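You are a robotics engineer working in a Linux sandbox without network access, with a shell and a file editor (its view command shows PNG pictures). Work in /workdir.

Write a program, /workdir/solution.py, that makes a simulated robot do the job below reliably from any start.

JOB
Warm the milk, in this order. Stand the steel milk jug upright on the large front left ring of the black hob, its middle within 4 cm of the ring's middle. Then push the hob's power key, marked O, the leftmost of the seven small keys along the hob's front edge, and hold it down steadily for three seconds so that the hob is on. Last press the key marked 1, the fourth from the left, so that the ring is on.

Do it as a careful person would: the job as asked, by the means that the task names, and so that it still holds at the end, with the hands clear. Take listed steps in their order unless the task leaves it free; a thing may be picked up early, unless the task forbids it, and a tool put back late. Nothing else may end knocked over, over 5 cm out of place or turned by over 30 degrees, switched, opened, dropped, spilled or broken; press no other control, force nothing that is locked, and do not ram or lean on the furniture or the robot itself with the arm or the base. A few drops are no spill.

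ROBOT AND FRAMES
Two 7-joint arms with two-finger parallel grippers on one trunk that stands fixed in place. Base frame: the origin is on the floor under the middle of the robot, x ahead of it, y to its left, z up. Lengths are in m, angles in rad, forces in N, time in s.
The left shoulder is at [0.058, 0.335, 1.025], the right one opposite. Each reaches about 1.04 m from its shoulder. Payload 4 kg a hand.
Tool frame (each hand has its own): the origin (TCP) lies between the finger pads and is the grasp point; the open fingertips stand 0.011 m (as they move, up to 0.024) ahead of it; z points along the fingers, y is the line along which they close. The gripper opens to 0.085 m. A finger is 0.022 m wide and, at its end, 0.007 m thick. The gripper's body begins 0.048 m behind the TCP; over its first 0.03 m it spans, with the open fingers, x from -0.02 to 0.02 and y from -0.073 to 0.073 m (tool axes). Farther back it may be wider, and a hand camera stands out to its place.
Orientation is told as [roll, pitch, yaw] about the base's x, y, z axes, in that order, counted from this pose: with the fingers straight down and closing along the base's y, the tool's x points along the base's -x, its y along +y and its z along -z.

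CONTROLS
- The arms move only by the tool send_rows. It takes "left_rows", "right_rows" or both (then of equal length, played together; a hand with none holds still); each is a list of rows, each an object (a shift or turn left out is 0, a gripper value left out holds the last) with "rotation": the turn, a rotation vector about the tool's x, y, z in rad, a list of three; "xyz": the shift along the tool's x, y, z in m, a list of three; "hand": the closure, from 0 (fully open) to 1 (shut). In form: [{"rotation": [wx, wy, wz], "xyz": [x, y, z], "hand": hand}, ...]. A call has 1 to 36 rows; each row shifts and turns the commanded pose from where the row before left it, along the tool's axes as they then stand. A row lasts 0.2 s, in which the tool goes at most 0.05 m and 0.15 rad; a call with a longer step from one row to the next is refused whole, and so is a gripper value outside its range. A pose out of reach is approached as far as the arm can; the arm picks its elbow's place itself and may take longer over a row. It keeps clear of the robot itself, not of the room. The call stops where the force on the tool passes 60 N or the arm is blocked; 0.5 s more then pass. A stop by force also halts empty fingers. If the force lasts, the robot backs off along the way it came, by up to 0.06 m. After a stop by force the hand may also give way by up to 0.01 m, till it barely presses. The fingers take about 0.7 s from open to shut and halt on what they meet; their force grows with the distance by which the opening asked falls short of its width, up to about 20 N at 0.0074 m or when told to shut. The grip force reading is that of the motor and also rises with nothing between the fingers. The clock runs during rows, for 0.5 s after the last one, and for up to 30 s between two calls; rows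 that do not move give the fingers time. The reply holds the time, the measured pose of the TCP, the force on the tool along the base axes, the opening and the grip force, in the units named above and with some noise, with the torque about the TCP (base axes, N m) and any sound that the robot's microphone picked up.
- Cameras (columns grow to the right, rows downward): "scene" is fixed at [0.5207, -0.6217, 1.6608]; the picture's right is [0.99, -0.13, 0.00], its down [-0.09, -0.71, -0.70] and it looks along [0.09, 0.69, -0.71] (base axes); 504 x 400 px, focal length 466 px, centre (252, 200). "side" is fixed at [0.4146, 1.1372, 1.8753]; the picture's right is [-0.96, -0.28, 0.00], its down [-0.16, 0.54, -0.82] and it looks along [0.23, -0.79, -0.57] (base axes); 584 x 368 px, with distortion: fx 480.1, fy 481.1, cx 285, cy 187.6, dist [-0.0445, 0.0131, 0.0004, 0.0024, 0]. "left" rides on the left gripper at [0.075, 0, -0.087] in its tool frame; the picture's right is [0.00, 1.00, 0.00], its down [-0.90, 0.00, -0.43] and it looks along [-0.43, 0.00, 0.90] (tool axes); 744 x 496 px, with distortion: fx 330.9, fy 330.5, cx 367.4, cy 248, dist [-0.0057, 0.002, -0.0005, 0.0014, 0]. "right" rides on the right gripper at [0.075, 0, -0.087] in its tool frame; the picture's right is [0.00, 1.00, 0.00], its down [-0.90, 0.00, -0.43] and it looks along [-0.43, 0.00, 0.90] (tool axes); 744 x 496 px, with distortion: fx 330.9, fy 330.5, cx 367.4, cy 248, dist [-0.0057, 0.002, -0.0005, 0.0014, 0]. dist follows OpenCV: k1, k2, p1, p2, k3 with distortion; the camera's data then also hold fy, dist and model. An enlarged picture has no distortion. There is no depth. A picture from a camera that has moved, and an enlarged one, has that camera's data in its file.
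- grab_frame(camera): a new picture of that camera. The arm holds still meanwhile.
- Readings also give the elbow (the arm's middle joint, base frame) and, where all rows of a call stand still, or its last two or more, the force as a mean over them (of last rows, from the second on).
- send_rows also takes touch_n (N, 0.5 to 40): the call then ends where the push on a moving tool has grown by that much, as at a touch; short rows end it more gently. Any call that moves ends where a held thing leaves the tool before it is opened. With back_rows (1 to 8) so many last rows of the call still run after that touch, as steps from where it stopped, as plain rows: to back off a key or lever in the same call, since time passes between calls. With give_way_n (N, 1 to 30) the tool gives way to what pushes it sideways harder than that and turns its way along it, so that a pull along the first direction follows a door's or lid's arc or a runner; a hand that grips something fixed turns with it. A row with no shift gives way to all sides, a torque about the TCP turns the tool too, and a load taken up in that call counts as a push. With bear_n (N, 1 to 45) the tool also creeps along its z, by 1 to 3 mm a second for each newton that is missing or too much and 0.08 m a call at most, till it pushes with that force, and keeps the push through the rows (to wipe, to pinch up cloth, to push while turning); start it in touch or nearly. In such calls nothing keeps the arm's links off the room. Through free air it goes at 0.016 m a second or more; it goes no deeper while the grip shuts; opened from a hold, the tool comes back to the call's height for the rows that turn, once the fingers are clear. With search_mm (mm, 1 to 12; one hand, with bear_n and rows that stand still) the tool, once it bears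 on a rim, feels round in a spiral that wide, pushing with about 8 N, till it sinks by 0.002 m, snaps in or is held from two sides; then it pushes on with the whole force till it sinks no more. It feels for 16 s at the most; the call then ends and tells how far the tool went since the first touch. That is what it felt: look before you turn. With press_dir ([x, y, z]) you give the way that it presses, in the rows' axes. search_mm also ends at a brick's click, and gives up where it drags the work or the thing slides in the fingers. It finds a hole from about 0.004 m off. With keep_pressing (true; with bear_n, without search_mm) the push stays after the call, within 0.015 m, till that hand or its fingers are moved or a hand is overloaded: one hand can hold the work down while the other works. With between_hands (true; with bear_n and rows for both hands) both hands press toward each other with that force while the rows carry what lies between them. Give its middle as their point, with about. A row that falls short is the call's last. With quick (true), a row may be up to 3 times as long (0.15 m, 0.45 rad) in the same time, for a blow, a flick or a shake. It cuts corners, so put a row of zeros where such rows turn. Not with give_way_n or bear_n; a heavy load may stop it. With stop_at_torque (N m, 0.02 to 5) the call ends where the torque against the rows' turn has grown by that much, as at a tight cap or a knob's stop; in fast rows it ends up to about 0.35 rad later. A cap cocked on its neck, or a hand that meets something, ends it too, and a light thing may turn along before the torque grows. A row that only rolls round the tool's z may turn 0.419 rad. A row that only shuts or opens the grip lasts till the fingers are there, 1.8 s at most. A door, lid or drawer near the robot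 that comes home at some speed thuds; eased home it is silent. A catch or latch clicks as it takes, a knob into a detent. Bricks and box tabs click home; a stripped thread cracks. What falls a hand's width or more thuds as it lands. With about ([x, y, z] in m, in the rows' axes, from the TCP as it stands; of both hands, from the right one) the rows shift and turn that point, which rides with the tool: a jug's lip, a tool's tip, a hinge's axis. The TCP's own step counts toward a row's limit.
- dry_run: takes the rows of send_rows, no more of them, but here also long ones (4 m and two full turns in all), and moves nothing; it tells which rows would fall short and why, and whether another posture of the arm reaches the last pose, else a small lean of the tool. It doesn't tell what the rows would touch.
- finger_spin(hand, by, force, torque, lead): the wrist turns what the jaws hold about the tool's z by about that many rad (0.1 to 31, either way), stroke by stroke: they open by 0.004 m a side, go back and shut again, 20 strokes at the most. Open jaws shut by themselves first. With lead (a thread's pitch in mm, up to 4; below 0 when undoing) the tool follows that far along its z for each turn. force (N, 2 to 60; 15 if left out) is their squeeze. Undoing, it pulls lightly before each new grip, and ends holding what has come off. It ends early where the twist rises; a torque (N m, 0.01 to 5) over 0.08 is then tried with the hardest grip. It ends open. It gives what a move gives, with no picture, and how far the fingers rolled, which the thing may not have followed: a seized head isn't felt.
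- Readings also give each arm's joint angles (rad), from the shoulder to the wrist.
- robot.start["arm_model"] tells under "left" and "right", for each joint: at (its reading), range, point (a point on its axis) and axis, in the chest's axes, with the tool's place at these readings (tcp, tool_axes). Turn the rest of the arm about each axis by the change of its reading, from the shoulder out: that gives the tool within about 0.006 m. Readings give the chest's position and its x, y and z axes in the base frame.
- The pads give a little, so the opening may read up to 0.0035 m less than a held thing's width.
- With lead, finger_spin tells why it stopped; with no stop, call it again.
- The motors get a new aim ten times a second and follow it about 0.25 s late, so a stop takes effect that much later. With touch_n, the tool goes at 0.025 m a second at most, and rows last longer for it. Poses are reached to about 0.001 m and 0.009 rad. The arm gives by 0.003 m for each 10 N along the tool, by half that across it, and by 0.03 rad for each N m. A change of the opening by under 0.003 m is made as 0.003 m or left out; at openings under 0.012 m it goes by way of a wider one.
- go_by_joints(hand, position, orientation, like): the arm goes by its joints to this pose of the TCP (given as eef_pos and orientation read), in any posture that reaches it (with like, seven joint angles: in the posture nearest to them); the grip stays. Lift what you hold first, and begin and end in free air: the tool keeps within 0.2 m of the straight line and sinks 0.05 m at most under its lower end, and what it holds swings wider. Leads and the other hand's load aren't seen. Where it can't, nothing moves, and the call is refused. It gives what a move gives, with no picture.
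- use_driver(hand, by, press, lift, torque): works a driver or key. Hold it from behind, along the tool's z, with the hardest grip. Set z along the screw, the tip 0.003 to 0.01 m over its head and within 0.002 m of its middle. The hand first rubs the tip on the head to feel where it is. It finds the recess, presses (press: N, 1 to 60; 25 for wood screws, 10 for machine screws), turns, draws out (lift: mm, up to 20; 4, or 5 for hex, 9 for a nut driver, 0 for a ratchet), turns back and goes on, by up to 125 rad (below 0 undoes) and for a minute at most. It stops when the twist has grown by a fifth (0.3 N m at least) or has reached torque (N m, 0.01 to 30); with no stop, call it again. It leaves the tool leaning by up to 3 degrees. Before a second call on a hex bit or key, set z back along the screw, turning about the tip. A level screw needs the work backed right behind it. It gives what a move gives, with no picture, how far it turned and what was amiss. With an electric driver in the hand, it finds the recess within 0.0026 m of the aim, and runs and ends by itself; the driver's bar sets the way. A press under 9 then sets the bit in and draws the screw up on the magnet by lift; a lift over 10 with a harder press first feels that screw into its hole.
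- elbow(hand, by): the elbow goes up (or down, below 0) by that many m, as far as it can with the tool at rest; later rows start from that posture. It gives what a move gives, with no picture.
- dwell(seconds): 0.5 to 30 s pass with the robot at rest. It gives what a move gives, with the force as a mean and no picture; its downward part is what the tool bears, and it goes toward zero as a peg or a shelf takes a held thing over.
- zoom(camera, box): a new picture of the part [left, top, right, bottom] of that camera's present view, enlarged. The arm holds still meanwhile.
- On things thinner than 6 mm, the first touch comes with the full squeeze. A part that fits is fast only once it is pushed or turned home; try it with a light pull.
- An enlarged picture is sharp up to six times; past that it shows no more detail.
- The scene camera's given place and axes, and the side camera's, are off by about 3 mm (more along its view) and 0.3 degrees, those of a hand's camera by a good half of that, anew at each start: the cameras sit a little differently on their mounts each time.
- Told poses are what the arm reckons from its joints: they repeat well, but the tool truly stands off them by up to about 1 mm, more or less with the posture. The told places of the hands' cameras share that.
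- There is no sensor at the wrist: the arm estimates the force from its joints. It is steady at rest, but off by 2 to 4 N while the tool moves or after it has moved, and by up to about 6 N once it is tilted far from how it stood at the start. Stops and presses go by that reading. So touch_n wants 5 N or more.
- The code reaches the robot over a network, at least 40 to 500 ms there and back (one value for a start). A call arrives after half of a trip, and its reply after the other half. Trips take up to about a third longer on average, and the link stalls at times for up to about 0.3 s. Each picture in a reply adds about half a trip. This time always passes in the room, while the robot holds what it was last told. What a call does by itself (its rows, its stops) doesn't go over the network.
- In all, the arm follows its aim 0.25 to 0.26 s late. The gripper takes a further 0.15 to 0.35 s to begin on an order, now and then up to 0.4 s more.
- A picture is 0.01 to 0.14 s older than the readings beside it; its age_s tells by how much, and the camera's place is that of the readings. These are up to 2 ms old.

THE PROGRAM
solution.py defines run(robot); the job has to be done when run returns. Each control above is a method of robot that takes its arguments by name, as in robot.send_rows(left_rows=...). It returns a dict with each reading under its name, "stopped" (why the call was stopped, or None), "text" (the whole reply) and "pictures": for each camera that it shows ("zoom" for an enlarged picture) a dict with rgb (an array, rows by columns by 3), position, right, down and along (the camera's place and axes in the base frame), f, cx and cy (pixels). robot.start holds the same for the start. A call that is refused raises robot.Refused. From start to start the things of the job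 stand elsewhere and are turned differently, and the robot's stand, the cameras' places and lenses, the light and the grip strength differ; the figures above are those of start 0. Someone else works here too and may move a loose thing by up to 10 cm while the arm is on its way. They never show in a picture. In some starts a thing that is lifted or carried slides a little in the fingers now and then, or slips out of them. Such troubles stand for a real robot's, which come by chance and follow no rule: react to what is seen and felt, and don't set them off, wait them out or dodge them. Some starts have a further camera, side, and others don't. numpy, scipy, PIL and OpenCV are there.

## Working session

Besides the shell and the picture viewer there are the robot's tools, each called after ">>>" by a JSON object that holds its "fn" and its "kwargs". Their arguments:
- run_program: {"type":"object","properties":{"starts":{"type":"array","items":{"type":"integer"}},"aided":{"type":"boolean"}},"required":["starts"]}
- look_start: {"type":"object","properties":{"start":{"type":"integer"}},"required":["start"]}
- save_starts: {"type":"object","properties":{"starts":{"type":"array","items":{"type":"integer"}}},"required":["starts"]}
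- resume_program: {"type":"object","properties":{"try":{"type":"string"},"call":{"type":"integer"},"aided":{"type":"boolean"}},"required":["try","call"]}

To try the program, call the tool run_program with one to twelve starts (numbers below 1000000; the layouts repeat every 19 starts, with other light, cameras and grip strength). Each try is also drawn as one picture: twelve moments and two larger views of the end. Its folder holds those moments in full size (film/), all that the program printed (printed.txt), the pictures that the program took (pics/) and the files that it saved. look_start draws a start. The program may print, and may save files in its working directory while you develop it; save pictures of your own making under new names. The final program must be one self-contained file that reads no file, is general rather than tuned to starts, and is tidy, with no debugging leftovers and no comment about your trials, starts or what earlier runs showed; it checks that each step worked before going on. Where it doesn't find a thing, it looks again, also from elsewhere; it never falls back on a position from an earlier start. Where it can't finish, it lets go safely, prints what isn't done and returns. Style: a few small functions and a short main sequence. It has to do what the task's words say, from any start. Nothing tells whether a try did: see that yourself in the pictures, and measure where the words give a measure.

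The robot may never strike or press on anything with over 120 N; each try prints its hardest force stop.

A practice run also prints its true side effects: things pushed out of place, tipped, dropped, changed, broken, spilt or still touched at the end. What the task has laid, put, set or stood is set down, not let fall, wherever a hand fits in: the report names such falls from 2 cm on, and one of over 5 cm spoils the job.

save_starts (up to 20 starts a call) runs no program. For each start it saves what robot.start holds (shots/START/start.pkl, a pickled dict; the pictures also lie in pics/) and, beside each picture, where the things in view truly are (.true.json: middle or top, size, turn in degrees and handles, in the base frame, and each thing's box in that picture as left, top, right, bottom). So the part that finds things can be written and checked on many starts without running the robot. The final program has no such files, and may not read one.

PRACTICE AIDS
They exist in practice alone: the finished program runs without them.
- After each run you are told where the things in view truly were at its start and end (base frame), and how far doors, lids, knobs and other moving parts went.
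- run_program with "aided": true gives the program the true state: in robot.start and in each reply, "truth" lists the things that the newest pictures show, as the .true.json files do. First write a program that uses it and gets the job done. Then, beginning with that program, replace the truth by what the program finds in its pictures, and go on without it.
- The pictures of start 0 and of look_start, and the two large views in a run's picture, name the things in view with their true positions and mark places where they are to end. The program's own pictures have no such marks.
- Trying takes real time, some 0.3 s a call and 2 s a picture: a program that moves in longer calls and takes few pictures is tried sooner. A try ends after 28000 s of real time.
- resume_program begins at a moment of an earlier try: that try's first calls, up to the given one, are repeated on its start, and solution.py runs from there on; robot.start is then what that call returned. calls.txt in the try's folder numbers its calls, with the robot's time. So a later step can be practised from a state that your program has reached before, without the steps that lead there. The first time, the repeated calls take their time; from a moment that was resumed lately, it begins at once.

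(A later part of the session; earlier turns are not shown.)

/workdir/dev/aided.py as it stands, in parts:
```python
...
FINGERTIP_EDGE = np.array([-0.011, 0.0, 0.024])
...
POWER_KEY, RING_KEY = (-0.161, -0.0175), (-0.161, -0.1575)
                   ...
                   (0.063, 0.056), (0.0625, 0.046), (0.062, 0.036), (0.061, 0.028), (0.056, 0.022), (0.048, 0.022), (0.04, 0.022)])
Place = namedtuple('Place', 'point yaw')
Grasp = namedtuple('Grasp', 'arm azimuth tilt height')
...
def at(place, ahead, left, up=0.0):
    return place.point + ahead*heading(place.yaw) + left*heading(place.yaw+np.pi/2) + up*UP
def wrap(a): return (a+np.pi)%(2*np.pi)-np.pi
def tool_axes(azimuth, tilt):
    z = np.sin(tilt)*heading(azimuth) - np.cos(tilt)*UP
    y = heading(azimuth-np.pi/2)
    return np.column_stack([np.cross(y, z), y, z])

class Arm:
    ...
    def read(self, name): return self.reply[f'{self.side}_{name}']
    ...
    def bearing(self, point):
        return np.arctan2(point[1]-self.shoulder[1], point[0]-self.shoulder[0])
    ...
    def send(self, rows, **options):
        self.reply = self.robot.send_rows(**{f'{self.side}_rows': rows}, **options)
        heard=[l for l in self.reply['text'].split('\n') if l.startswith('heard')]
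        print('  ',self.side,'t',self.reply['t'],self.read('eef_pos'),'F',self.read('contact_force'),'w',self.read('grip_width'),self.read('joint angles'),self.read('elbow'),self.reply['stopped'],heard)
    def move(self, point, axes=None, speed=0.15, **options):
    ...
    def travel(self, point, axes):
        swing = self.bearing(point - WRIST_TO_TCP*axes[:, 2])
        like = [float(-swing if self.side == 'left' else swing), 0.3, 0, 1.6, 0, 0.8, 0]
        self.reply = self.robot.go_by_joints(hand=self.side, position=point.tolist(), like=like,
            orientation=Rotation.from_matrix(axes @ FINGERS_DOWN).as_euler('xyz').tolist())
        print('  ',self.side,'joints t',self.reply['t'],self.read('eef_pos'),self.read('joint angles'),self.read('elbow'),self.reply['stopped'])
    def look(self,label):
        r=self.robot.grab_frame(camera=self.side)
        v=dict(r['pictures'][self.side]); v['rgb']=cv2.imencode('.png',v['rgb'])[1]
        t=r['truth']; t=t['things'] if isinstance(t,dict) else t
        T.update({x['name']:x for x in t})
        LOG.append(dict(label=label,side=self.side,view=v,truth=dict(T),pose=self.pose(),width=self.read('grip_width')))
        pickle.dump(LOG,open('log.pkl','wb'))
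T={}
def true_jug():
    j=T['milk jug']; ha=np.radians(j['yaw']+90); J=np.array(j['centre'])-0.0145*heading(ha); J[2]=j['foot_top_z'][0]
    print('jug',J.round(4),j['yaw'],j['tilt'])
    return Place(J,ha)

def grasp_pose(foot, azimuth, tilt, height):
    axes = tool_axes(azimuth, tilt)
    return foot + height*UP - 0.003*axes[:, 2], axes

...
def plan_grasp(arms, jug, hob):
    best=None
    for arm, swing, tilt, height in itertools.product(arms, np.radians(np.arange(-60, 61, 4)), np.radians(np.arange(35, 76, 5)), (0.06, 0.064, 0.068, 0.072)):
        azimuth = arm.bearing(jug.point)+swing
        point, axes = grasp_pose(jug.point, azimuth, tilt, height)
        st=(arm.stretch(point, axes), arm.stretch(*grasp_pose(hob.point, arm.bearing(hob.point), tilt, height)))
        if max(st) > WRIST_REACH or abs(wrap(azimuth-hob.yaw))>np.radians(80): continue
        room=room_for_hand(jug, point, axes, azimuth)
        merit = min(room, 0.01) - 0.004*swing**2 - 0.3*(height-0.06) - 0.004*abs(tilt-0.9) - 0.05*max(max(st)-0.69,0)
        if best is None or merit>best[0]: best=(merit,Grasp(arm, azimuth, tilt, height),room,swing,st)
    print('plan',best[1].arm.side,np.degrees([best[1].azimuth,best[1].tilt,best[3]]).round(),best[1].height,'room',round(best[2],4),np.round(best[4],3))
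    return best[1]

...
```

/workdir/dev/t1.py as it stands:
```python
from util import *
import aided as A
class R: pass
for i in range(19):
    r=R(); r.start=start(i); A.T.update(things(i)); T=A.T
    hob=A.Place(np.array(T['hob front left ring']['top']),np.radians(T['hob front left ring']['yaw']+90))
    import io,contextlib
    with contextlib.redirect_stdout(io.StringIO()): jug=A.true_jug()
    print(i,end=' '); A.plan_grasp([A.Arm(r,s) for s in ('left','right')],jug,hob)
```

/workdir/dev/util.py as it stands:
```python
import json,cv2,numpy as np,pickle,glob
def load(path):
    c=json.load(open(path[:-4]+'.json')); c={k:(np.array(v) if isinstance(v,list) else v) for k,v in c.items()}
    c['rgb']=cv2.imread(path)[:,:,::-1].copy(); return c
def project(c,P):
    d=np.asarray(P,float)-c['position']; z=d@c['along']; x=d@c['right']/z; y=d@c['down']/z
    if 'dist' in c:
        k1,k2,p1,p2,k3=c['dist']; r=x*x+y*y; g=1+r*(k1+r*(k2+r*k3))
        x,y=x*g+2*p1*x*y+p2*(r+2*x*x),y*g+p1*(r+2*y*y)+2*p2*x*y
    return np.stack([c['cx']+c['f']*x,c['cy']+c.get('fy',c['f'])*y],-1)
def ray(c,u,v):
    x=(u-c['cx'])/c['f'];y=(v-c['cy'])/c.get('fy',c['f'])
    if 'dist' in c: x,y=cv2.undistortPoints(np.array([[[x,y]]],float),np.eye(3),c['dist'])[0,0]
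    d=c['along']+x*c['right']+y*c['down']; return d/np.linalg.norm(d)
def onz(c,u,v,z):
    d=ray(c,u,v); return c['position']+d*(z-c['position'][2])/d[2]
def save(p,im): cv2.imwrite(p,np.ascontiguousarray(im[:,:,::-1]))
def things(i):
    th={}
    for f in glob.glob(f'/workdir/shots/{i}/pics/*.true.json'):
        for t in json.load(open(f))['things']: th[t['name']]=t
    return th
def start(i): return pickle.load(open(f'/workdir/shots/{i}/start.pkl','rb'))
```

>>> {"fn": "run_program", "kwargs": {"starts": [0,19], "aided": true}}

```text
start 0: the program ran to its end; ended at 92 s after 64 calls; force stops 0; side effects: none; picture: runs/005_start0/film.png
truly, at the start (base frame, m): milk jug middle [0.865, 0.277, 0.924], turned -55.0 degrees; hob front left ring top [0.89, -0.119, 0.886], turned -90.0 degrees; hob power key middle [0.729, -0.136, 0.886], slid to -0.0 (shut 0.0, open 0.002); hob one zone key middle [0.729, -0.276, 0.886], slid to -0.0 (shut 0.0, open 0.002)
truly, at the end (base frame, m): milk jug middle [0.864, 0.283, 0.924], turned -46.0 degrees; hob front left ring top [0.89, -0.119, 0.886], turned -90.0 degrees; hob power key middle [0.729, -0.136, 0.886], slid to -0.0 (shut 0.0, open 0.002); hob one zone key middle [0.729, -0.276, 0.886], slid to -0.0 (shut 0.0, open 0.002); dishwasher tablet middle [0.75, 0.186, 0.891], turned 175.0 degrees; dishwasher tablet middle [0.75, 0.14, 0.891], turned 179.0 degrees; tablet dish middle [0.75, 0.14, 0.887], turned 180.0 degrees; dishwasher tablet middle [0.75, 0.094, 0.891], turned -177.0 degrees; coffee tamper middle [1.0, 0.24, 0.92], turned 180.0 degrees; dishwasher program dial middle [0.648, 0.347, 0.761], turned to 0.0 degrees (shut 0.0, open 240.0); coffee grinder dial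 middle [1.085, 0.37, 0.928], turned to 0.0 degrees (shut 0.0, open 60.0); dishwasher power button middle [0.657, 0.447, 0.755], slid to -0.0 (shut 0.0, open 0.002); knock box middle [1.09, 0.15, 0.93], turned -90.0 degrees; espresso machine steam wand middle [0.945, 0.55, 1.186], slid to 0.075 (shut 0.0, open 0.075); coffee grinder middle [1.108, 0.37, 1.003], turned -90.0 degrees; espresso machine steam knob middle [0.949, 0.62, 1.095], turned to 0.0 degrees (shut 0.0, open 90.0)
truly, parts that move: hob power key slides from 0 (shut) to 2 (open) mm: -0 at the start, -0 to -0 on the way, -0 at the end; hob one zone key slides from 0 (shut) to 2 (open) mm: -0 at the start, -0 to -0 on the way, -0 at the end; espresso machine steam wand slides from 0 (shut) to 75 (open) mm: 75 at the start, 75 to 75 on the way, 75 at the end; dishwasher program dial turns from 0 (shut) to 240 (open) degrees: 0 at the start, 0 to 0 on the way, 0 at the end; dishwasher power button slides from 0 (shut) to 2 (open) mm: -0 at the start, -0 to -0 on the way, -0 at the end; dishwasher start button slides from 0 (shut) to 2 (open) mm: -0 at the start, -0 to -0 on the way, -0 at the end; coffee grinder dial turns from 0 (shut) to 60 (open) degrees: 0 at the start, 0 to 0 on the way, 0 at the end; espresso machine steam knob turns from 0 (shut) to 90 (open) degrees: 0 at the start, 0 to 0 on the way, 0 at the end
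103, -0.045] [0.365, 0.303, 1.313] None []
jug [0.8524 0.2721 0.88  ] -47.0 0
   left t 65.8 [0.7815, 0.2779, 1.0261] F [-0.1, 0.6, -0.2] w 0.0847 [0.021, 0.541, -0.066, 1.566, 0.106, 0.164, -0.079] [0.277, 0.3308, 1.3861] None []
jug [0.8524 0.2721 0.88  ] -47.0 0
   left t 69.6 [0.8508, 0.2729, 0.9477] F [0.4, 0.4, -0.3] w 0.0847 [0.056, 0.782, -0.024, 1.388, 0.106, 0.101, -0.087] [0.356, 0.319, 1.3241] None []
   left t 71.6 [0.8509, 0.2732, 0.9484] F [0.2, 0.1, 2.4] w 0.0724 [0.054, 0.78, -0.026, 1.389, 0.106, 0.099, -0.086] [0.3559, 0.3201, 1.324] None []
@@ grasp 50 0.066 0.0724 19.6
   left t 72.8 [0.8496, 0.2722, 0.9534] F [0.5, 0.8, -4.0] w 0.0724 [0.054, 0.771, -0.026, 1.386, 0.106, 0.113, -0.086] [0.353, 0.3189, 1.3269] None []
@@ lift 72.8 rise 0.0055 foot [0.885, 0.974] 0 0.0724 19.5 [0.5, 0.8, -4.0]
   left t 74.5 [0.8498, 0.272, 0.965] F [0.0, -0.1, -4.4] w 0.0724 [0.042, 0.757, -0.045, 1.37, 0.103, 0.145, -0.082] [0.349, 0.323, 1.3309] None []
@@ lift 74.5 rise 0.0171 foot [0.897, 0.986] 1 0.0724 19.6 [0.0, -0.1, -4.4]
   left t 76.0 [0.8508, 0.2725, 0.9732] F [-0.6, -0.7, -3.1] w 0.0724 [0.051, 0.749, -0.037, 1.36, 0.106, 0.164, -0.082] [0.3462, 0.321, 1.3329] None []
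@@ lift 76.0 rise 0.0253 foot [0.905, 0.993] 0 0.0724 20.2 [-0.6, -0.7, -3.1]
   left t 79.1 [0.8508, 0.2724, 0.9729] F [-0.6, -0.7, -3.1] w 0.0724 [0.049, 0.749, -0.037, 1.36, 0.106, 0.164, -0.082] [0.3462, 0.321, 1.3329] None []
@@ wait 79.1 rise 0.025 foot [0.904, 0.993] 0 0.0724 20.0 [-0.6, -0.7, -3.1]
   left t 81.7 [0.8498, 0.212, 0.9733] F [0.4, 0.9, -3.1] w 0.0724 [0.236, 0.759, 0.108, 1.344, 0.08, 0.169, -0.187] [0.343, 0.2681, 1.3302] None []
@@ side 81.7 rise 0.0254 foot [0.905, 0.994] 1 0.0724 19.5 [0.4, 0.9, -3.1]
   left t 84.3 [0.8498, 0.2725, 0.9722] F [1.7, -0.1, -2.9] w 0.0724 [0.037, 0.749, -0.052, 1.363, 0.099, 0.162, -0.077] [0.346, 0.3251, 1.333] None []
@@ side 84.3 rise 0.0243 foot [0.903, 0.993] 1 0.0724 19.7 [1.7, -0.1, -2.9]
   left t 88.1 [0.8506, 0.2731, 0.9492] F [0.8, -0.4, -2.0] w 0.0724 [0.052, 0.778, -0.03, 1.384, 0.103, 0.11, -0.082] [0.3548, 0.3199, 1.3241] None []
@@ down 88.1 rise 0.0013 foot [0.881, 0.969] 0 0.0724 19.9 [0.8, -0.4, -2.0]
   left t 89.7 [0.8507, 0.2718, 0.9496] F [0.5, -0.8, -0.2] w 0.0851 [0.056, 0.778, -0.026, 1.393, 0.101, 0.091, -0.084] [0.355, 0.3191, 1.325] None []
   left t 91.6 [0.7816, 0.2779, 1.0256] F [1.0, 0.1, -1.1] w 0.0851 [0.037, 0.543, -0.045, 1.566, 0.099, 0.162, -0.079] [0.2769, 0.3269, 1.3851] None []

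start 19: the program ran to its end; ended at 99 s after 64 calls; force stops 0; side effects: none; picture: runs/005_start19/film.png
truly, at the start (base frame, m): milk jug middle [0.865, 0.277, 0.924], turned -55.0 degrees; hob front left ring top [0.89, -0.119, 0.886], turned -90.0 degrees; hob power key middle [0.729, -0.136, 0.886], slid to -0.0 (shut 0.0, open 0.002); hob one zone key middle [0.729, -0.276, 0.886], slid to -0.0 (shut 0.0, open 0.002)
truly, at the end (base frame, m): milk jug middle [0.865, 0.276, 0.924], turned -53.0 degrees; hob front left ring top [0.89, -0.119, 0.886], turned -90.0 degrees; hob power key middle [0.729, -0.136, 0.886], slid to -0.0 (shut 0.0, open 0.002); hob one zone key middle [0.729, -0.276, 0.886], slid to -0.0 (shut 0.0, open 0.002); dishwasher tablet middle [0.75, 0.186, 0.891], turned 175.0 degrees; dishwasher tablet middle [0.75, 0.14, 0.891], turned 179.0 degrees; tablet dish middle [0.75, 0.14, 0.887], turned 180.0 degrees; dishwasher tablet middle [0.75, 0.094, 0.891], turned -177.0 degrees; coffee tamper middle [1.0, 0.24, 0.92], turned 180.0 degrees; dishwasher program dial middle [0.648, 0.347, 0.761], turned to 0.0 degrees (shut 0.0, open 240.0); coffee grinder dial middle [1.085, 0.37, 0.928], turned to 0.0 degrees (shut 0.0, open 60.0); dishwasher power button middle [0.657, 0.447, 0.755], slid to -0.0 (shut 0.0, open 0.002); knock box middle [1.09, 0.15, 0.93], turned -90.0 degrees; espresso machine steam wand middle [0.945, 0.55, 1.186], slid to 0.075 (shut 0.0, open 0.075); coffee grinder middle [1.108, 0.37, 1.003], turned -90.0 degrees; coffee grinder hopper lid middle [1.147, 0.37, 1.128], turned to -0.0 degrees (shut 0.0, open 95.0)
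truly, parts that move: hob power key slides from 0 (shut) to 2 (open) mm: -0 at the start, -0 to -0 on the way, -0 at the end; hob one zone key slides from 0 (shut) to 2 (open) mm: -0 at the start, -0 to -0 on the way, -0 at the end; espresso machine steam wand slides from 0 (shut) to 75 (open) mm: 75 at the start, 75 to 75 on the way, 75 at the end; dishwasher program dial turns from 0 (shut) to 240 (open) degrees: 0 at the start, 0 to 0 on the way, 0 at the end; dishwasher power button slides from 0 (shut) to 2 (open) mm: -0 at the start, -0 to -0 on the way, -0 at the end; coffee grinder dial turns from 0 (shut) to 60 (open) degrees: 0 at the start, 0 to 0 on the way, 0 at the end; espresso machine steam knob turns from 0 (shut) to 90 (open) degrees: 0 at the start, 0 to 0 on the way, 0 at the end; coffee grinder hopper lid turns from 0 (shut) to 95 (open) degrees: -0 at the start, -0 to -0 on the way, -0 at the end
0.3661, 0.3093, 1.313] None []
jug [0.8541 0.2677 0.88  ] -55.0 0
   left t 70.9 [0.7831, 0.2736, 1.0259] F [-0.2, -0.9, -1.3] w 0.0853 [0.045, 0.545, -0.04, 1.567, 0.072, 0.152, -0.052] [0.2779, 0.3251, 1.385] None []
jug [0.8541 0.2677 0.88  ] -55.0 0
   left t 74.9 [0.8521, 0.268, 0.9473] F [-1.0, 0.0, -0.1] w 0.0853 [0.058, 0.785, -0.028, 1.377, 0.072, 0.108, -0.052] [0.3569, 0.3181, 1.322] None []
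   left t 76.9 [0.8519, 0.2678, 0.9474] F [-0.7, -0.7, -0.1] w 0.0748 [0.059, 0.785, -0.028, 1.379, 0.072, 0.108, -0.052] [0.3569, 0.3181, 1.322] None []
@@ grasp 50 0.066 0.0748 23.0
   left t 78.3 [0.8524, 0.2682, 0.9557] F [-0.5, 0.3, -5.5] w 0.0748 [0.056, 0.775, -0.03, 1.368, 0.072, 0.129, -0.051] [0.3539, 0.319, 1.3261] None []
@@ lift 78.3 rise 0.0078 foot [0.888, 0.977] 0 0.0748 23.3 [-0.5, 0.3, -5.5]
   left t 80.1 [0.8518, 0.2672, 0.9643] F [-0.4, -0.6, -5.0] w 0.0748 [0.058, 0.763, -0.03, 1.361, 0.07, 0.148, -0.051] [0.3499, 0.318, 1.329] None []
@@ lift 80.1 rise 0.0164 foot [0.897, 0.985] 0 0.0748 23.3 [-0.4, -0.6, -5.0]
   left t 81.9 [0.8513, 0.2688, 0.9729] F [-0.1, -0.8, -5.3] w 0.0748 [0.051, 0.75, -0.037, 1.361, 0.075, 0.155, -0.044] [0.3471, 0.321, 1.3331] None []
@@ lift 81.9 rise 0.025 foot [0.905, 0.994] 1 0.0748 23.0 [-0.1, -0.8, -5.3]
   left t 85.2 [0.8511, 0.2686, 0.9723] F [0.0, -0.7, -5.3] w 0.0748 [0.051, 0.75, -0.037, 1.361, 0.075, 0.155, -0.044] [0.3471, 0.321, 1.3331] None []
@@ wait 85.2 rise 0.0244 foot [0.904, 0.993] 1 0.0748 22.5 [0.0, -0.7, -5.3]
   left t 88.0 [0.8528, 0.2072, 0.9737] F [-0.9, 0.6, -2.9] w 0.0748 [0.23, 0.766, 0.098, 1.323, 0.049, 0.183, -0.147] [0.3459, 0.2692, 1.328] None []
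@@ side 88.0 rise 0.0258 foot [0.906, 0.995] 0 0.0748 22.6 [-0.9, 0.6, -2.9]
   left t 90.8 [0.8514, 0.2688, 0.9725] F [0.0, -1.5, -2.2] w 0.0748 [0.058, 0.75, -0.028, 1.361, 0.068, 0.155, -0.049] [0.3469, 0.3191, 1.3332] None []
@@ side 90.8 rise 0.0246 foot [0.905, 0.993] 0 0.0748 22.8 [0.0, -1.5, -2.2]
   left t 94.8 [0.8518, 0.2673, 0.9478] F [-0.1, -1.0, -1.4] w 0.0748 [0.066, 0.782, -0.019, 1.386, 0.068, 0.099, -0.052] [0.356, 0.316, 1.3232] None []
@@ down 94.8 rise -0.0001 foot [0.88, 0.969] 0 0.0748 22.6 [-0.1, -1.0, -1.4]
   left t 96.6 [0.8517, 0.2676, 0.9486] F [-0.2, -0.6, 0.2] w 0.0853 [0.066, 0.782, -0.019, 1.384, 0.068, 0.099, -0.052] [0.356, 0.316, 1.3232] None []
   left t 98.6 [0.7824, 0.2737, 1.026] F [-0.3, 0.0, -1.4] w 0.0853 [0.052, 0.543, -0.033, 1.566, 0.066, 0.159, -0.049] [0.2771, 0.324, 1.3851] None []
```

```bash
cd /workdir/runs; grep -h @@ 005_start0/printed.txt; echo; grep -h @@ 005_start19/printed.txt
```

```text
@@ grasp 65 0.06 0.0757 19.3
@@ lift 17.8 rise 0.0076 foot [0.887, 0.977] 1 0.0757 20.0 [0.8, -1.3, -3.5]
@@ lift 19.4 rise 0.0162 foot [0.896, 0.986] 1 0.0757 20.2 [0.7, -0.9, -3.7]
@@ lift 20.9 rise 0.0247 foot [0.905, 0.994] 0 0.0757 19.8 [1.0, 0.1, -3.6]
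@@ wait 23.9 rise 0.0248 foot [0.905, 0.993] 0 0.0757 19.9 [0.9, 0.1, -3.5]
@@ side 26.3 rise 0.0255 foot [0.905, 0.995] 1 0.0757 19.6 [-0.3, 0.3, -3.3]
@@ side 28.9 rise 0.0244 foot [0.904, 0.993] 0 0.0757 20.1 [1.2, -1.6, -2.9]
@@ down 32.7 rise -0.0003 foot [0.88, 0.968] 0 0.0757 20.1 [0.0, -0.8, -1.6]
@@ grasp 80 0.043 0.0757 19.7
@@ lift 44.6 rise 0.0068 foot [0.887, 0.976] 0 0.0757 19.7 [0.2, -2.1, -3.7]
@@ lift 46.2 rise 0.0169 foot [0.897, 0.986] 0 0.0757 19.4 [0.8, -1.2, -5.1]
@@ lift 47.8 rise 0.0247 foot [0.905, 0.994] 0 0.0757 19.8 [1.9, -1.2, -3.7]
@@ wait 50.8 rise 0.0251 foot [0.905, 0.994] 0 0.0757 19.6 [1.9, -1.3, -3.7]
@@ side 53.2 rise 0.0247 foot [0.904, 0.992] 0 0.0752 19.6 [1.4, -0.3, -3.8]
@@ side 55.8 rise 0.0256 foot [0.904, 0.993] 0 0.0752 18.8 [0.5, -1.8, -4.7]
@@ down 59.9 rise 0.0022 foot [0.88, 0.968] 0 0.0739 17.3 [0.2, -0.5, 0.5]
@@ grasp 50 0.066 0.0724 19.6
@@ lift 72.8 rise 0.0055 foot [0.885, 0.974] 0 0.0724 19.5 [0.5, 0.8, -4.0]
@@ lift 74.5 rise 0.0171 foot [0.897, 0.986] 1 0.0724 19.6 [0.0, -0.1, -4.4]
@@ lift 76.0 rise 0.0253 foot [0.905, 0.993] 0 0.0724 20.2 [-0.6, -0.7, -3.1]
@@ wait 79.1 rise 0.025 foot [0.904, 0.993] 0 0.0724 20.0 [-0.6, -0.7, -3.1]
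@@ side 81.7 rise 0.0254 foot [0.905, 0.994] 1 0.0724 19.5 [0.4, 0.9, -3.1]
@@ side 84.3 rise 0.0243 foot [0.903, 0.993] 1 0.0724 19.7 [1.7, -0.1, -2.9]
@@ down 88.1 rise 0.0013 foot [0.881, 0.969] 0 0.0724 19.9 [0.8, -0.4, -2.0]

@@ grasp 65 0.06 0.0756 22.5
@@ lift 18.5 rise 0.0072 foot [0.886, 0.975] 0 0.0756 23.1 [0.1, 0.0, -5.5]
@@ lift 20.3 rise 0.0167 foot [0.895, 0.983] 0 0.0756 22.8 [0.1, -0.1, -4.0]
@@ lift 22.1 rise 0.0247 foot [0.902, 0.991] 0 0.0756 22.8 [0.1, 0.2, -3.3]
@@ wait 25.3 rise 0.0241 foot [0.903, 0.992] 0 0.0756 22.9 [0.3, 0.7, -2.8]
@@ side 28.1 rise 0.0252 foot [0.904, 0.993] 1 0.0756 22.9 [1.0, 0.1, -2.9]
@@ side 30.9 rise 0.0248 foot [0.904, 0.992] 0 0.0756 22.9 [0.5, -0.8, -4.3]
@@ down 34.9 rise 0.0011 foot [0.88, 0.968] 0 0.0756 22.5 [-0.3, -0.7, -0.5]
@@ grasp 80 0.043 0.0756 22.5
@@ lift 48.3 rise 0.0068 foot [0.886, 0.975] 1 0.0756 22.9 [0.3, -0.3, -5.3]
@@ lift 50.1 rise 0.0171 foot [0.896, 0.985] 1 0.0756 22.2 [0.2, -0.5, -5.3]
@@ lift 51.8 rise 0.0245 foot [0.904, 0.993] 0 0.0756 22.7 [0.5, 0.8, -6.2]
@@ wait 54.9 rise 0.0246 foot [0.904, 0.992] 0 0.0756 23.5 [0.6, 0.9, -6.2]
@@ side 57.5 rise 0.0245 foot [0.904, 0.993] 0 0.0756 23.0 [0.2, 1.0, -4.4]
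@@ side 60.3 rise 0.0256 foot [0.905, 0.993] 0 0.0756 22.8 [1.1, -1.7, -3.4]
@@ down 64.3 rise 0.0006 foot [0.88, 0.969] 0 0.0756 22.9 [1.4, -0.6, -1.8]
@@ grasp 50 0.066 0.0748 23.0
@@ lift 78.3 rise 0.0078 foot [0.888, 0.977] 0 0.0748 23.3 [-0.5, 0.3, -5.5]
@@ lift 80.1 rise 0.0164 foot [0.897, 0.985] 0 0.0748 23.3 [-0.4, -0.6, -5.0]
@@ lift 81.9 rise 0.025 foot [0.905, 0.994] 1 0.0748 23.0 [-0.1, -0.8, -5.3]
@@ wait 85.2 rise 0.0244 foot [0.904, 0.993] 1 0.0748 22.5 [0.0, -0.7, -5.3]
@@ side 88.0 rise 0.0258 foot [0.906, 0.995] 0 0.0748 22.6 [-0.9, 0.6, -2.9]
@@ side 90.8 rise 0.0246 foot [0.905, 0.993] 0 0.0748 22.8 [0.0, -1.5, -2.2]
@@ down 94.8 rise -0.0001 foot [0.88, 0.969] 0 0.0748 22.6 [-0.1, -1.0, -1.4]
```

```bash
cd /workdir/dev && cat > per.py <<'E'
import itertools
from collections import namedtuple
import cv2
import numpy as np
UP = np.array([0.0, 0.0, 1.0])
Place = namedtuple('Place', 'point yaw')
HOB_THICKNESS=0.006
RINGS = [(0.0, 0.0, 0.105), (0.2, 0.0, 0.075), (-0.01, -0.295, 0.075), (0.19, -0.295, 0.09)]
HOB_FRONT, HOB_BACK, HOB_LEFT, HOB_RIGHT = -0.186, 0.334, 0.1475, -0.4425
JUG_RADIUS, JUG_SHOULDER, RIM_RADIUS, JUG_HEIGHT = 0.038, 0.053, 0.0315, 0.088
HANDLE = np.array([(0.036, 0.078), (0.043, 0.077), (0.05, 0.076), (0.057, 0.075), (0.061, 0.072), (0.063, 0.066),
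                   (0.063, 0.056), (0.0625, 0.046), (0.062, 0.036), (0.061, 0.028), (0.056, 0.022), (0.048, 0.022), (0.04, 0.022)])

def heading(a):
    return np.stack([np.cos(a), np.sin(a), np.zeros_like(a)], -1)

def circle(ahead, left, up, radius, count=33):
    return np.array([ahead, left, up]) + radius*heading(np.linspace(0, 2*np.pi, count))

class View:
    def __init__(self, picture):
        self.position = np.asarray(picture['position'], float)
        lens = np.array([[picture['f'], 0, picture['cx']-0.5], [0, picture.get('fy', picture['f']), picture['cy']-0.5], [0, 0, 1]])
        self.matrix = lens @ np.array([picture['right'], picture['down'], picture['along']])
        self.focal = picture['f']
        self.rgb = cv2.undistort(np.ascontiguousarray(picture['rgb']), lens, np.asarray(picture.get('dist', np.zeros(5)), float)).astype(np.float32)
        tone = cv2.GaussianBlur(np.sqrt(self.rgb+4), (0, 0), 0.7)
        slope = cv2.Sobel(tone, -1, 1, 0, scale=1/8) + 1j*cv2.Sobel(tone, -1, 0, 1, scale=1/8)
        self.tensor = np.dstack([(slope**2).real.mean(2), (slope**2).imag.mean(2), (abs(slope)**2).mean(2)]).astype(np.float32)
        self.cache={}
    def pixels(self, points):
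        seen = (points-self.position) @ self.matrix.T
        return seen[..., :2]/np.maximum(seen[..., 2:], 1e-3)
    def sample(self, image, pixels):
        h,w=image.shape[:2]
        flat = pixels.reshape(-1, 2).astype(np.float32)
        n=len(flat); pad=(-n)%1024
        flat=np.pad(flat,((0,pad),(0,0))).reshape(-1,1024,2)
        return cv2.remap(image, flat, None, cv2.INTER_LINEAR).reshape(n+pad,-1)[:n].reshape(*pixels.shape[:-1],-1)
    def edges(self, blur):
        key=round(blur,1)
        if key not in self.cache:
            t = cv2.GaussianBlur(self.tensor, (0, 0), max(key,0.5))
            self.cache[key]=t[..., :2]/(t[..., 2:]+EPS**2)
        return self.cache[key]
    def support(self, curves, slack):
        """curves (..., N, 3) -> per segment support"""
        px = self.pixels(curves)
        step = np.diff(px[..., 0]+1j*px[..., 1])
        across = -(step/(abs(step)+1e-9))**2
        blur = slack*self.focal/np.linalg.norm(curves.reshape(-1,3).mean(0)-self.position)
        e = self.sample(self.edges(blur), (px[..., 1:, :]+px[..., :-1, :])/2)
        return e[..., 0]*across.real + e[..., 1]*across.imag
EPS=0.12
def placed(shape, poses):
    x, y, z, yaw = poses.T[:, :, None, None]
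    flat = (shape[..., 0]+1j*shape[..., 1])*np.exp(1j*yaw)
    return np.stack([flat.real+x, flat.imag+y, shape[..., 2]+z], -1)

def scores(views, shape, poses, slack):
    out=[]
    for part in np.array_split(poses, len(poses)*shape.size//1500000+1):
        curves=placed(shape, part)
        out.append(np.mean([v.support(curves, slack).mean((1,2)) for v in views],0))
    return np.concatenate(out)

def grid(*axes): return np.stack(np.meshgrid(*axes, indexing='ij'), -1).reshape(-1, len(axes))

def refine(views, shape, pose, span, slack, rounds=5):
    span=np.array(span,float)
    for _ in range(rounds):
        poses = pose + grid(*[np.linspace(-s, s, 5 if s else 1) for s in span])
        s = scores(views, shape, poses, slack)
        pose = poses[s.argmax()]; span*=0.55
    return pose, s.max()

corners=np.array([(HOB_FRONT,HOB_LEFT,0),(HOB_FRONT,HOB_RIGHT,0),(HOB_BACK,HOB_RIGHT,0),(HOB_BACK,HOB_LEFT,0)])
HOB_RINGS=np.array([circle(a,l,0,r,49) for a,l,r in RINGS])
HOB=np.concatenate([HOB_RINGS,[np.linspace(corners[i],corners[i-1],49) for i in (0,1,2)]])
RIM=circle(0,0,JUG_HEIGHT,RIM_RADIUS)[None]

def find_hob(views):
    spots=grid(np.arange(0.2,1.15,0.008),np.arange(-1.0,1.0,0.008),np.arange(0.85,0.935,0.012),[0.0])
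    spots=spots[np.hypot(spots[:,0],spots[:,1])<1.2]
    s=scores(views,circle(0,0,0,RINGS[0][2],25)[None],spots,0.003)
    top=spots[np.argsort(-s)[:60]]
    poses=(top[:,None]+grid([0],[0],[0],np.radians(np.arange(-90,90,1.5)))).reshape(-1,4)
    s=scores(views,HOB,poses,0.003)
    return refine(views,HOB,poses[s.argmax()],(0.008,0.008,0.008,0.03),0.001)
E
cat > t2.py <<'E'
from util import *
from per import *
import time,sys
for i in range(19):
    s=start(i);T=things(i); ring=np.array(T['hob front left ring']['top']); yaw=np.radians(T['hob front left ring']['yaw']+90)
    t=time.time(); V={k:View(p) for k,p in s['pictures'].items()}
    out=[]
    for names in (['scene','side','left','right'],['scene','left','right']):
        p,sc=find_hob([V[n] for n in names]); out+=[((p[:3]-ring)*1000).round(1),round(np.degrees(p[3]-yaw),2),round(sc*len(names),2)]
    print(i,*out,round(time.time()-t,1))
E
python t2.py
```

```text
0 [ 0.2  5.1 -1.9] -0.18 1.65 [-3.8  2.1  2.2] -0.2 0.83 5.2
1 [-1.7 -0.7  0. ] 0.06 2.11 [-2.5 -0.3  0.7] -0.01 1.69 4.8
2 [ 0.9  0.5 -2.7] -0.08 1.86 [ 2.4  0.8 -3.6] 0.14 1.11 4.8
3 [ 3.5 -1.  -5.8] -0.06 1.68 [ 5.8 -0.2 -5.8] 0.2 1.18 4.8
4 [-6.9  3.6  3.3] -0.31 1.61 [-6.7  3.7  3.5] -0.28 0.7 5.0
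5 [-0.4  2.8  0.3] 0.12 1.74 [ 4.5 -1.5 -2.2] -0.33 1.3 4.9
6 [-2.5 -2.2 -2.3] -0.17 1.6 [-3.  -2.3 -1.5] -0.47 0.76 4.2
7 [ 0.7  1.5 -0.3] 0.0 1.87 [ 3.4 -1.9 -2.2] -0.14 1.21 4.4
8 [ 2.4  0.3 -3.5] 0.36 1.7 [ 2.4  0.3 -3.5] 0.36 0.83 4.8
9 [ 4.5 -4.2 -5. ] -0.12 1.93 [ 4.7 -4.2 -4.7] -0.12 1.03 4.7
10 [1.8 1.4 0.9] 0.1 1.83 [1.8 1.  0.7] 0.07 1.11 4.6
11 [ 4.3 -3.  -7.6] -0.08 1.93 [ 5.2 -4.  -8.3] -0.06 1.52 4.5
12 [-1.2  1.9 -4.4] 0.47 1.49 [-0.5  1.9 -4.4] 0.85 0.58 4.4
13 [ 0.   2.8 -4. ] -0.39 1.67 [-1.2  4.8 -5. ] -0.25 0.86 4.4
14 [ 3.9  0.5 -4.3] 0.14 1.94 [ 2.4  1.5 -3.6] 0.4 1.07 4.6
15 [ 1.1  5.  -3. ] -0.06 1.9 [ 3.   2.1 -4.9] -0.18 1.28 4.5
16 [ 3.5  1.4 -6.5] -0.06 1.79 [ 5.6  1.  -5. ] -0.26 0.94 4.7
17 [-0.2  0.2 -3.5] 0.29 1.73 [ 0.3  0.3 -3.7] 0.21 1.27 4.4
18 [ 0.4  5.7 -1.2] 0.26 1.91 [-0.7  5.9 -1.2] 0.41 1.02 4.1
```

```bash
cd /workdir/dev && cat >> per.py <<'E'

def jug_outline(view, feet):
    """(M,3) -> (M,curves,N,3)"""
    to = view.position-feet
    a = np.arctan2(to[:,1],to[:,0])[:,None]
    n=13
    t=np.linspace(0,1,n)
    tang=np.arccos(np.clip(JUG_RADIUS/np.hypot(to[:,0],to[:,1]),0,1))[:,None]
    cs=[RIM_RADIUS*heading(a+(t+k)*2*np.pi/3)+JUG_HEIGHT*UP for k in range(3)]
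    cs.append(JUG_RADIUS*heading(a+(2*t-1)*tang)+0.001*UP)
    for sg in (1,-1): cs.append(JUG_RADIUS*heading(a+sg*tang)+(t*JUG_SHOULDER)[:,None]*UP)
    return feet[:,None,None]+np.stack(cs,1)
E
cat > t3.py <<'E'
from util import *
from per import *
import per,time,sys
per.EPS=float(sys.argv[1])
for i in range(19):
    s=start(i);T=things(i); ring=np.array(T['hob front left ring']['top']); yaw=np.radians(T['hob front left ring']['yaw']+90)
    j=T['milk jug']; J=np.array(j['centre'])-0.0145*heading(np.radians(j['yaw']+90)); J[2]=0.88
    t=time.time(); V={k:View(p) for k,p in s['pictures'].items()}
    g=grid(np.arange(-0.21,0.3,0.005),np.arange(-0.8,0.8,0.005))
    feet=ring+g[:,:1]*heading(yaw)+g[:,1:]*heading(yaw+np.pi/2)-[0,0,0.006]
    S={k:v.support(jug_outline(v,feet),0.002).mean(2) for k,v in V.items()}
    near=np.linalg.norm(feet-J,axis=1)<0.012; far=np.linalg.norm(feet-J,axis=1)>0.04
    out=[]
    for names in (['scene'],['scene','side'],['scene','left','right']):
      for w in ([1,1,1,0,0,0],[1,1,1,1,0.5,0.5]):
        sc=sum(S[n]@w/sum(w) for n in names)
        out.append(f'{sc[near].max():.2f}/{sc[far].max():.2f}'+('!' if sc[near].max()<sc[far].max() else ' '))
    print(i,*out,round(time.time()-t,1))
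E
python t3.py 0.12
```

```text
0 0.78/0.66  0.83/0.49  1.47/0.89  1.58/0.82  0.74/0.86! 0.94/0.56  1.5
1 0.72/0.55  0.80/0.41  1.37/0.88  1.48/0.75  1.04/0.77  1.23/0.70  1.3
2 0.79/0.81! 0.79/0.54  1.21/1.13  1.27/0.93  1.22/0.81  1.42/0.73  1.3
3 0.74/0.67  0.81/0.45  1.42/0.91  1.57/0.84  0.85/0.67  1.17/0.52  1.4
4 0.72/0.71  0.72/0.58  1.31/1.00  1.26/0.73  0.72/0.71  0.95/0.74  1.4
5 0.76/0.67  0.78/0.41  1.31/0.84  1.47/0.70  0.90/0.81  1.20/0.56  1.3
6 0.67/0.62  0.77/0.64  1.14/0.77  1.31/0.86  0.87/0.66  1.13/0.77  1.3
7 0.71/0.63  0.74/0.50  1.33/0.85  1.37/0.71  1.14/0.75  1.34/0.61  1.3
8 0.80/0.61  0.82/0.62  1.30/0.82  1.46/0.80  0.73/0.73  0.82/0.73  1.4
9 0.73/0.69  0.81/0.48  1.03/0.96  1.24/0.94  0.63/0.71! 0.79/0.66  1.5
10 0.67/0.65  0.77/0.67  1.26/1.06  1.50/1.25  0.57/0.70! 0.89/0.89  1.3
11 0.72/0.60  0.77/0.51  1.33/0.96  1.44/0.96  0.67/1.02! 0.91/0.88  1.4
12 0.78/0.65  0.70/0.61  1.55/0.79  1.50/0.71  0.78/0.63  0.73/0.78! 1.5
13 0.72/0.60  0.76/0.43  1.41/0.80  1.53/0.74  1.15/0.81  1.52/0.52  1.4
14 0.69/0.59  0.74/0.44  1.30/0.85  1.35/0.60  0.69/0.93! 0.83/0.80  1.6
15 0.69/0.64  0.79/0.44  1.34/0.96  1.46/0.89  0.65/0.68! 0.81/0.56  1.6
16 0.75/0.67  0.78/0.42  1.14/0.90  1.29/0.72  0.73/0.86! 0.80/0.57  1.3
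17 0.65/0.62  0.68/0.57  1.26/0.76  1.42/0.72  0.65/0.63  0.79/0.76  1.5
18 0.65/0.61  0.76/0.61  1.23/0.98  1.39/0.92  0.87/0.69  1.29/0.85  1.3
```

```bash
cd /workdir/dev && cat > e4.py <<'E'

def rest_pose(arm):
    out=0.12*np.sign(arm.shoulder[1])
    return arm.shoulder+0.47*heading(out)+0.14*UP, tool_axes(out,np.radians(45))
def overview_pose(arm,target):
    az=arm.bearing(target)
    return target-0.19*heading(az)+0.24*UP, tool_axes(az,np.radians(45))
def local(hob,p):
    d=p-hob.point; return d@heading(hob.yaw), d@heading(hob.yaw+np.pi/2)

def attempt(arms,hob):
    jug=true_jug()
    g=plan_grasp(arms,jug,hob); arm=g.arm
    arm.move(*overview_pose(arm,jug.point)); arm.look('overview'); jug=true_jug()
    g=plan_grasp([arm],jug,hob)
    for back in (0.10,0.045):
        point,axes=grasp_pose(jug.point,*g[1:])
        arm.move(point-back*axes[:,2],axes,speed=0.15 if back>0.05 else 0.06); arm.look('hover')
        old,jug=jug,true_jug()
        if np.linalg.norm(old.point-jug.point)>0.004:
            print('@@ MOVED',back,old,jug); arm.move(point-0.12*axes[:,2],axes); return arm,False
    arm.move(point,axes,speed=0.04); arm.look('at'); old,jug=jug,true_jug()
    if np.linalg.norm(old.point-jug.point)>0.002: print('@@ MOVED at',old,jug)
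    arm.send([{'hand':1}]); w0=arm.read('grip_width')
    arm.look('shut'); true_jug()
    swing=wrap(g.azimuth-arm.bearing(jug.point))
    u,v=local(hob,jug.point); z=0.88+0.02
    via=at(hob,-0.025,max(v-0.04,0.1))
    pts=[jug.point*[1,1,0]+z*UP]
    for target in (via,hob.point):
        target=target*[1,1,0]+z*UP
        while np.linalg.norm(target-pts[-1])>1e-4:
            gap=local(hob,pts[-1])[1]-0.1475
            step=0.07 if gap<-0.005 else np.clip(gap-0.038+0.015,0.025,0.07)
            d=target-pts[-1]; pts.append(pts[-1]+d*min(1,step/np.linalg.norm(d)))
    ok=True
    for i,foot in enumerate(pts):
        az=arm.bearing(foot)+swing*(1-i/(len(pts)-1))
        last=(point,axes); point,axes=grasp_pose(foot,az,g.tilt,g.height)
        arm.move(point,axes,speed=0.07); arm.look('carry'); j=true_jug()
        if np.linalg.norm(j.point-foot)>0.004 or T['milk jug']['tilt']>2: print('@@ slide',i,arm.reply['t'],((j.point-foot)*1000).round(),T['milk jug']['tilt'],round(arm.read('grip_width')-w0,4))
        if np.linalg.norm(j.point-foot)>0.008:
            ok=False; break
    arm.move(point-0.024*UP,axes,speed=0.015,touch_n=5); arm.look('down'); print('@@ down',true_jug().point[2],T['milk jug']['tilt'],arm.read('contact_force'),(arm.pose()[0]-point).round(4))
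    arm.send([{'hand':0}])
    arm.move(arm.pose()[0]-0.11*axes[:,2],axes,speed=0.07); arm.look('placed'); true_jug()
    return arm,ok

def run(robot):
    t=robot.start['truth']; t=t['things'] if isinstance(t,dict) else t
    T.update({x['name']:x for x in t})
    hob=Place(np.array(T['hob front left ring']['top']),np.radians(T['hob front left ring']['yaw']+90))
    arms=[Arm(robot,s) for s in ('left','right')]
    for arm in arms: arm.travel(*rest_pose(arm))
    for arm in arms: arm.look('survey')
    use=arms
    for _ in range(6):
        arm,ok=attempt(use,hob); use=[arm]
        if ok: break
    arm.move(*overview_pose(arm,hob.point)); arm.look('check')
    presser=min(arms,key=lambda a:np.linalg.norm(a.shoulder-at(hob,*POWER_KEY)))
    if presser is not arm: arm.move(*rest_pose(arm))
    arm=presser
    arm.move(*overview_pose(arm,at(hob,-0.04,-0.12))); arm.look('hob')
    axes=tool_axes(hob.yaw,np.radians(28))
    arm.move(at(hob,-0.185,-0.09,0.08),tool_axes(hob.yaw,np.radians(35))); arm.look('keys')
    arm.send([{'hand':1}])
    for key,hold in ((POWER_KEY,3),(RING_KEY,0)):
        point=at(hob,*key)-axes@FINGERTIP_EDGE
        arm.move(point+0.025*UP,axes); arm.look('overkey')
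        arm.move(point+0.005*UP,axes,speed=0.05)
        arm.send([{}]*4,bear_n=14,press_dir=(axes.T@-UP).tolist(),keep_pressing=True); print('@@ key','click' in arm.reply['text'],arm.read('contact_force'),(arm.pose()[0]-point).round(4))
        if hold:
            arm.reply=robot.dwell(seconds=hold); print('@@ held',arm.read('mean force'),(arm.pose()[0]-point).round(4),[l for l in arm.reply['text'].split('\n') if l.startswith('heard')])
        arm.move(point+0.035*UP,axes)
    arm.move(*overview_pose(arm,at(hob,-0.04,-0.12))); arm.look('end')
    arm.move(*rest_pose(arm))
E
sed -i 's/- 0.004\*abs(tilt-0.9)/- 0.008*abs(tilt-0.95) - 0.01*max(np.linalg.norm(jug.point-arm.shoulder)-0.8,0)/' aided.py
sed -i "s/        print('  ',self.side,'t',self.reply/        open('moves.txt','a').write(' '.join(map(str,('  ',self.side,'t',self.reply/; s/self.reply\['stopped'\],heard)$/self.reply['stopped'],heard,'\\\\n'))))/" aided.py
sed -i "s/^    print('jug',J.round(4).*$//" aided.py
cat aided.py e4.py > ../solution.py; python -c "import ast;ast.parse(open('../solution.py').read())"; grep -n moves.txt aided.py; python t1.py | tr '\n' ';'
```

```text
45:        open('moves.txt','a').write(' '.join(map(str,('  ',self.side,'t',self.reply['t'],self.read('eef_pos'),'F',self.read('contact_force'),'w',self.read('grip_width'),self.read('joint angles'),self.read('elbow'),self.reply['stopped'],heard,'\n'))))
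0 plan left [-5. 60.  0.] 0.06 room 0.0093 [0.532 0.681];1 plan left [-13.  55.   0.] 0.06 room 0.0087 [0.532 0.651];2 plan left [-0. 45.  0.] 0.068 room 0.0099 [0.532 0.698];3 plan left [49. 55. 48.] 0.06 room 0.0087 [0.626 0.609];4 plan left [ 7. 50.  4.] 0.072 room 0.0101 [0.575 0.699];5 plan left [-1. 40.  0.] 0.064 room 0.0103 [0.572 0.698];6 plan left [42. 55. 40.] 0.06 room 0.0087 [0.627 0.631];7 plan left [-1. 40.  0.] 0.064 room 0.0102 [0.492 0.698];8 plan left [-8. 55.  0.] 0.064 room 0.011 [0.509 0.632];9 plan right [ 5. 55.  8.] 0.06 room 0.0087 [0.571 0.389];10 plan left [ 4. 55.  0.] 0.06 room 0.0087 [0.411 0.63 ];11 plan right [27. 35. 24.] 0.06 room 0.0094 [0.666 0.494];12 plan left [20. 40. 28.] 0.064 room 0.0097 [0.652 0.698];13 plan left [14. 40.  8.] 0.064 room 0.0103 [0.525 0.698];14 plan left [-10.  40.   0.] 0.064 room 0.0102 [0.674 0.677];15 plan left [-7. 55.  0.] 0.06 room 0.0087 [0.541 0.632];16 plan left [ 6. 40.  0.] 0.064 room 0.0102 [0.576 0.693];17 plan left [ 2. 55.  0.] 0.064 room 0.011 [0.55  0.672];18 plan left [ 5. 55.  4.] 0.06 room 0.0087 [0.539 0.631];
```

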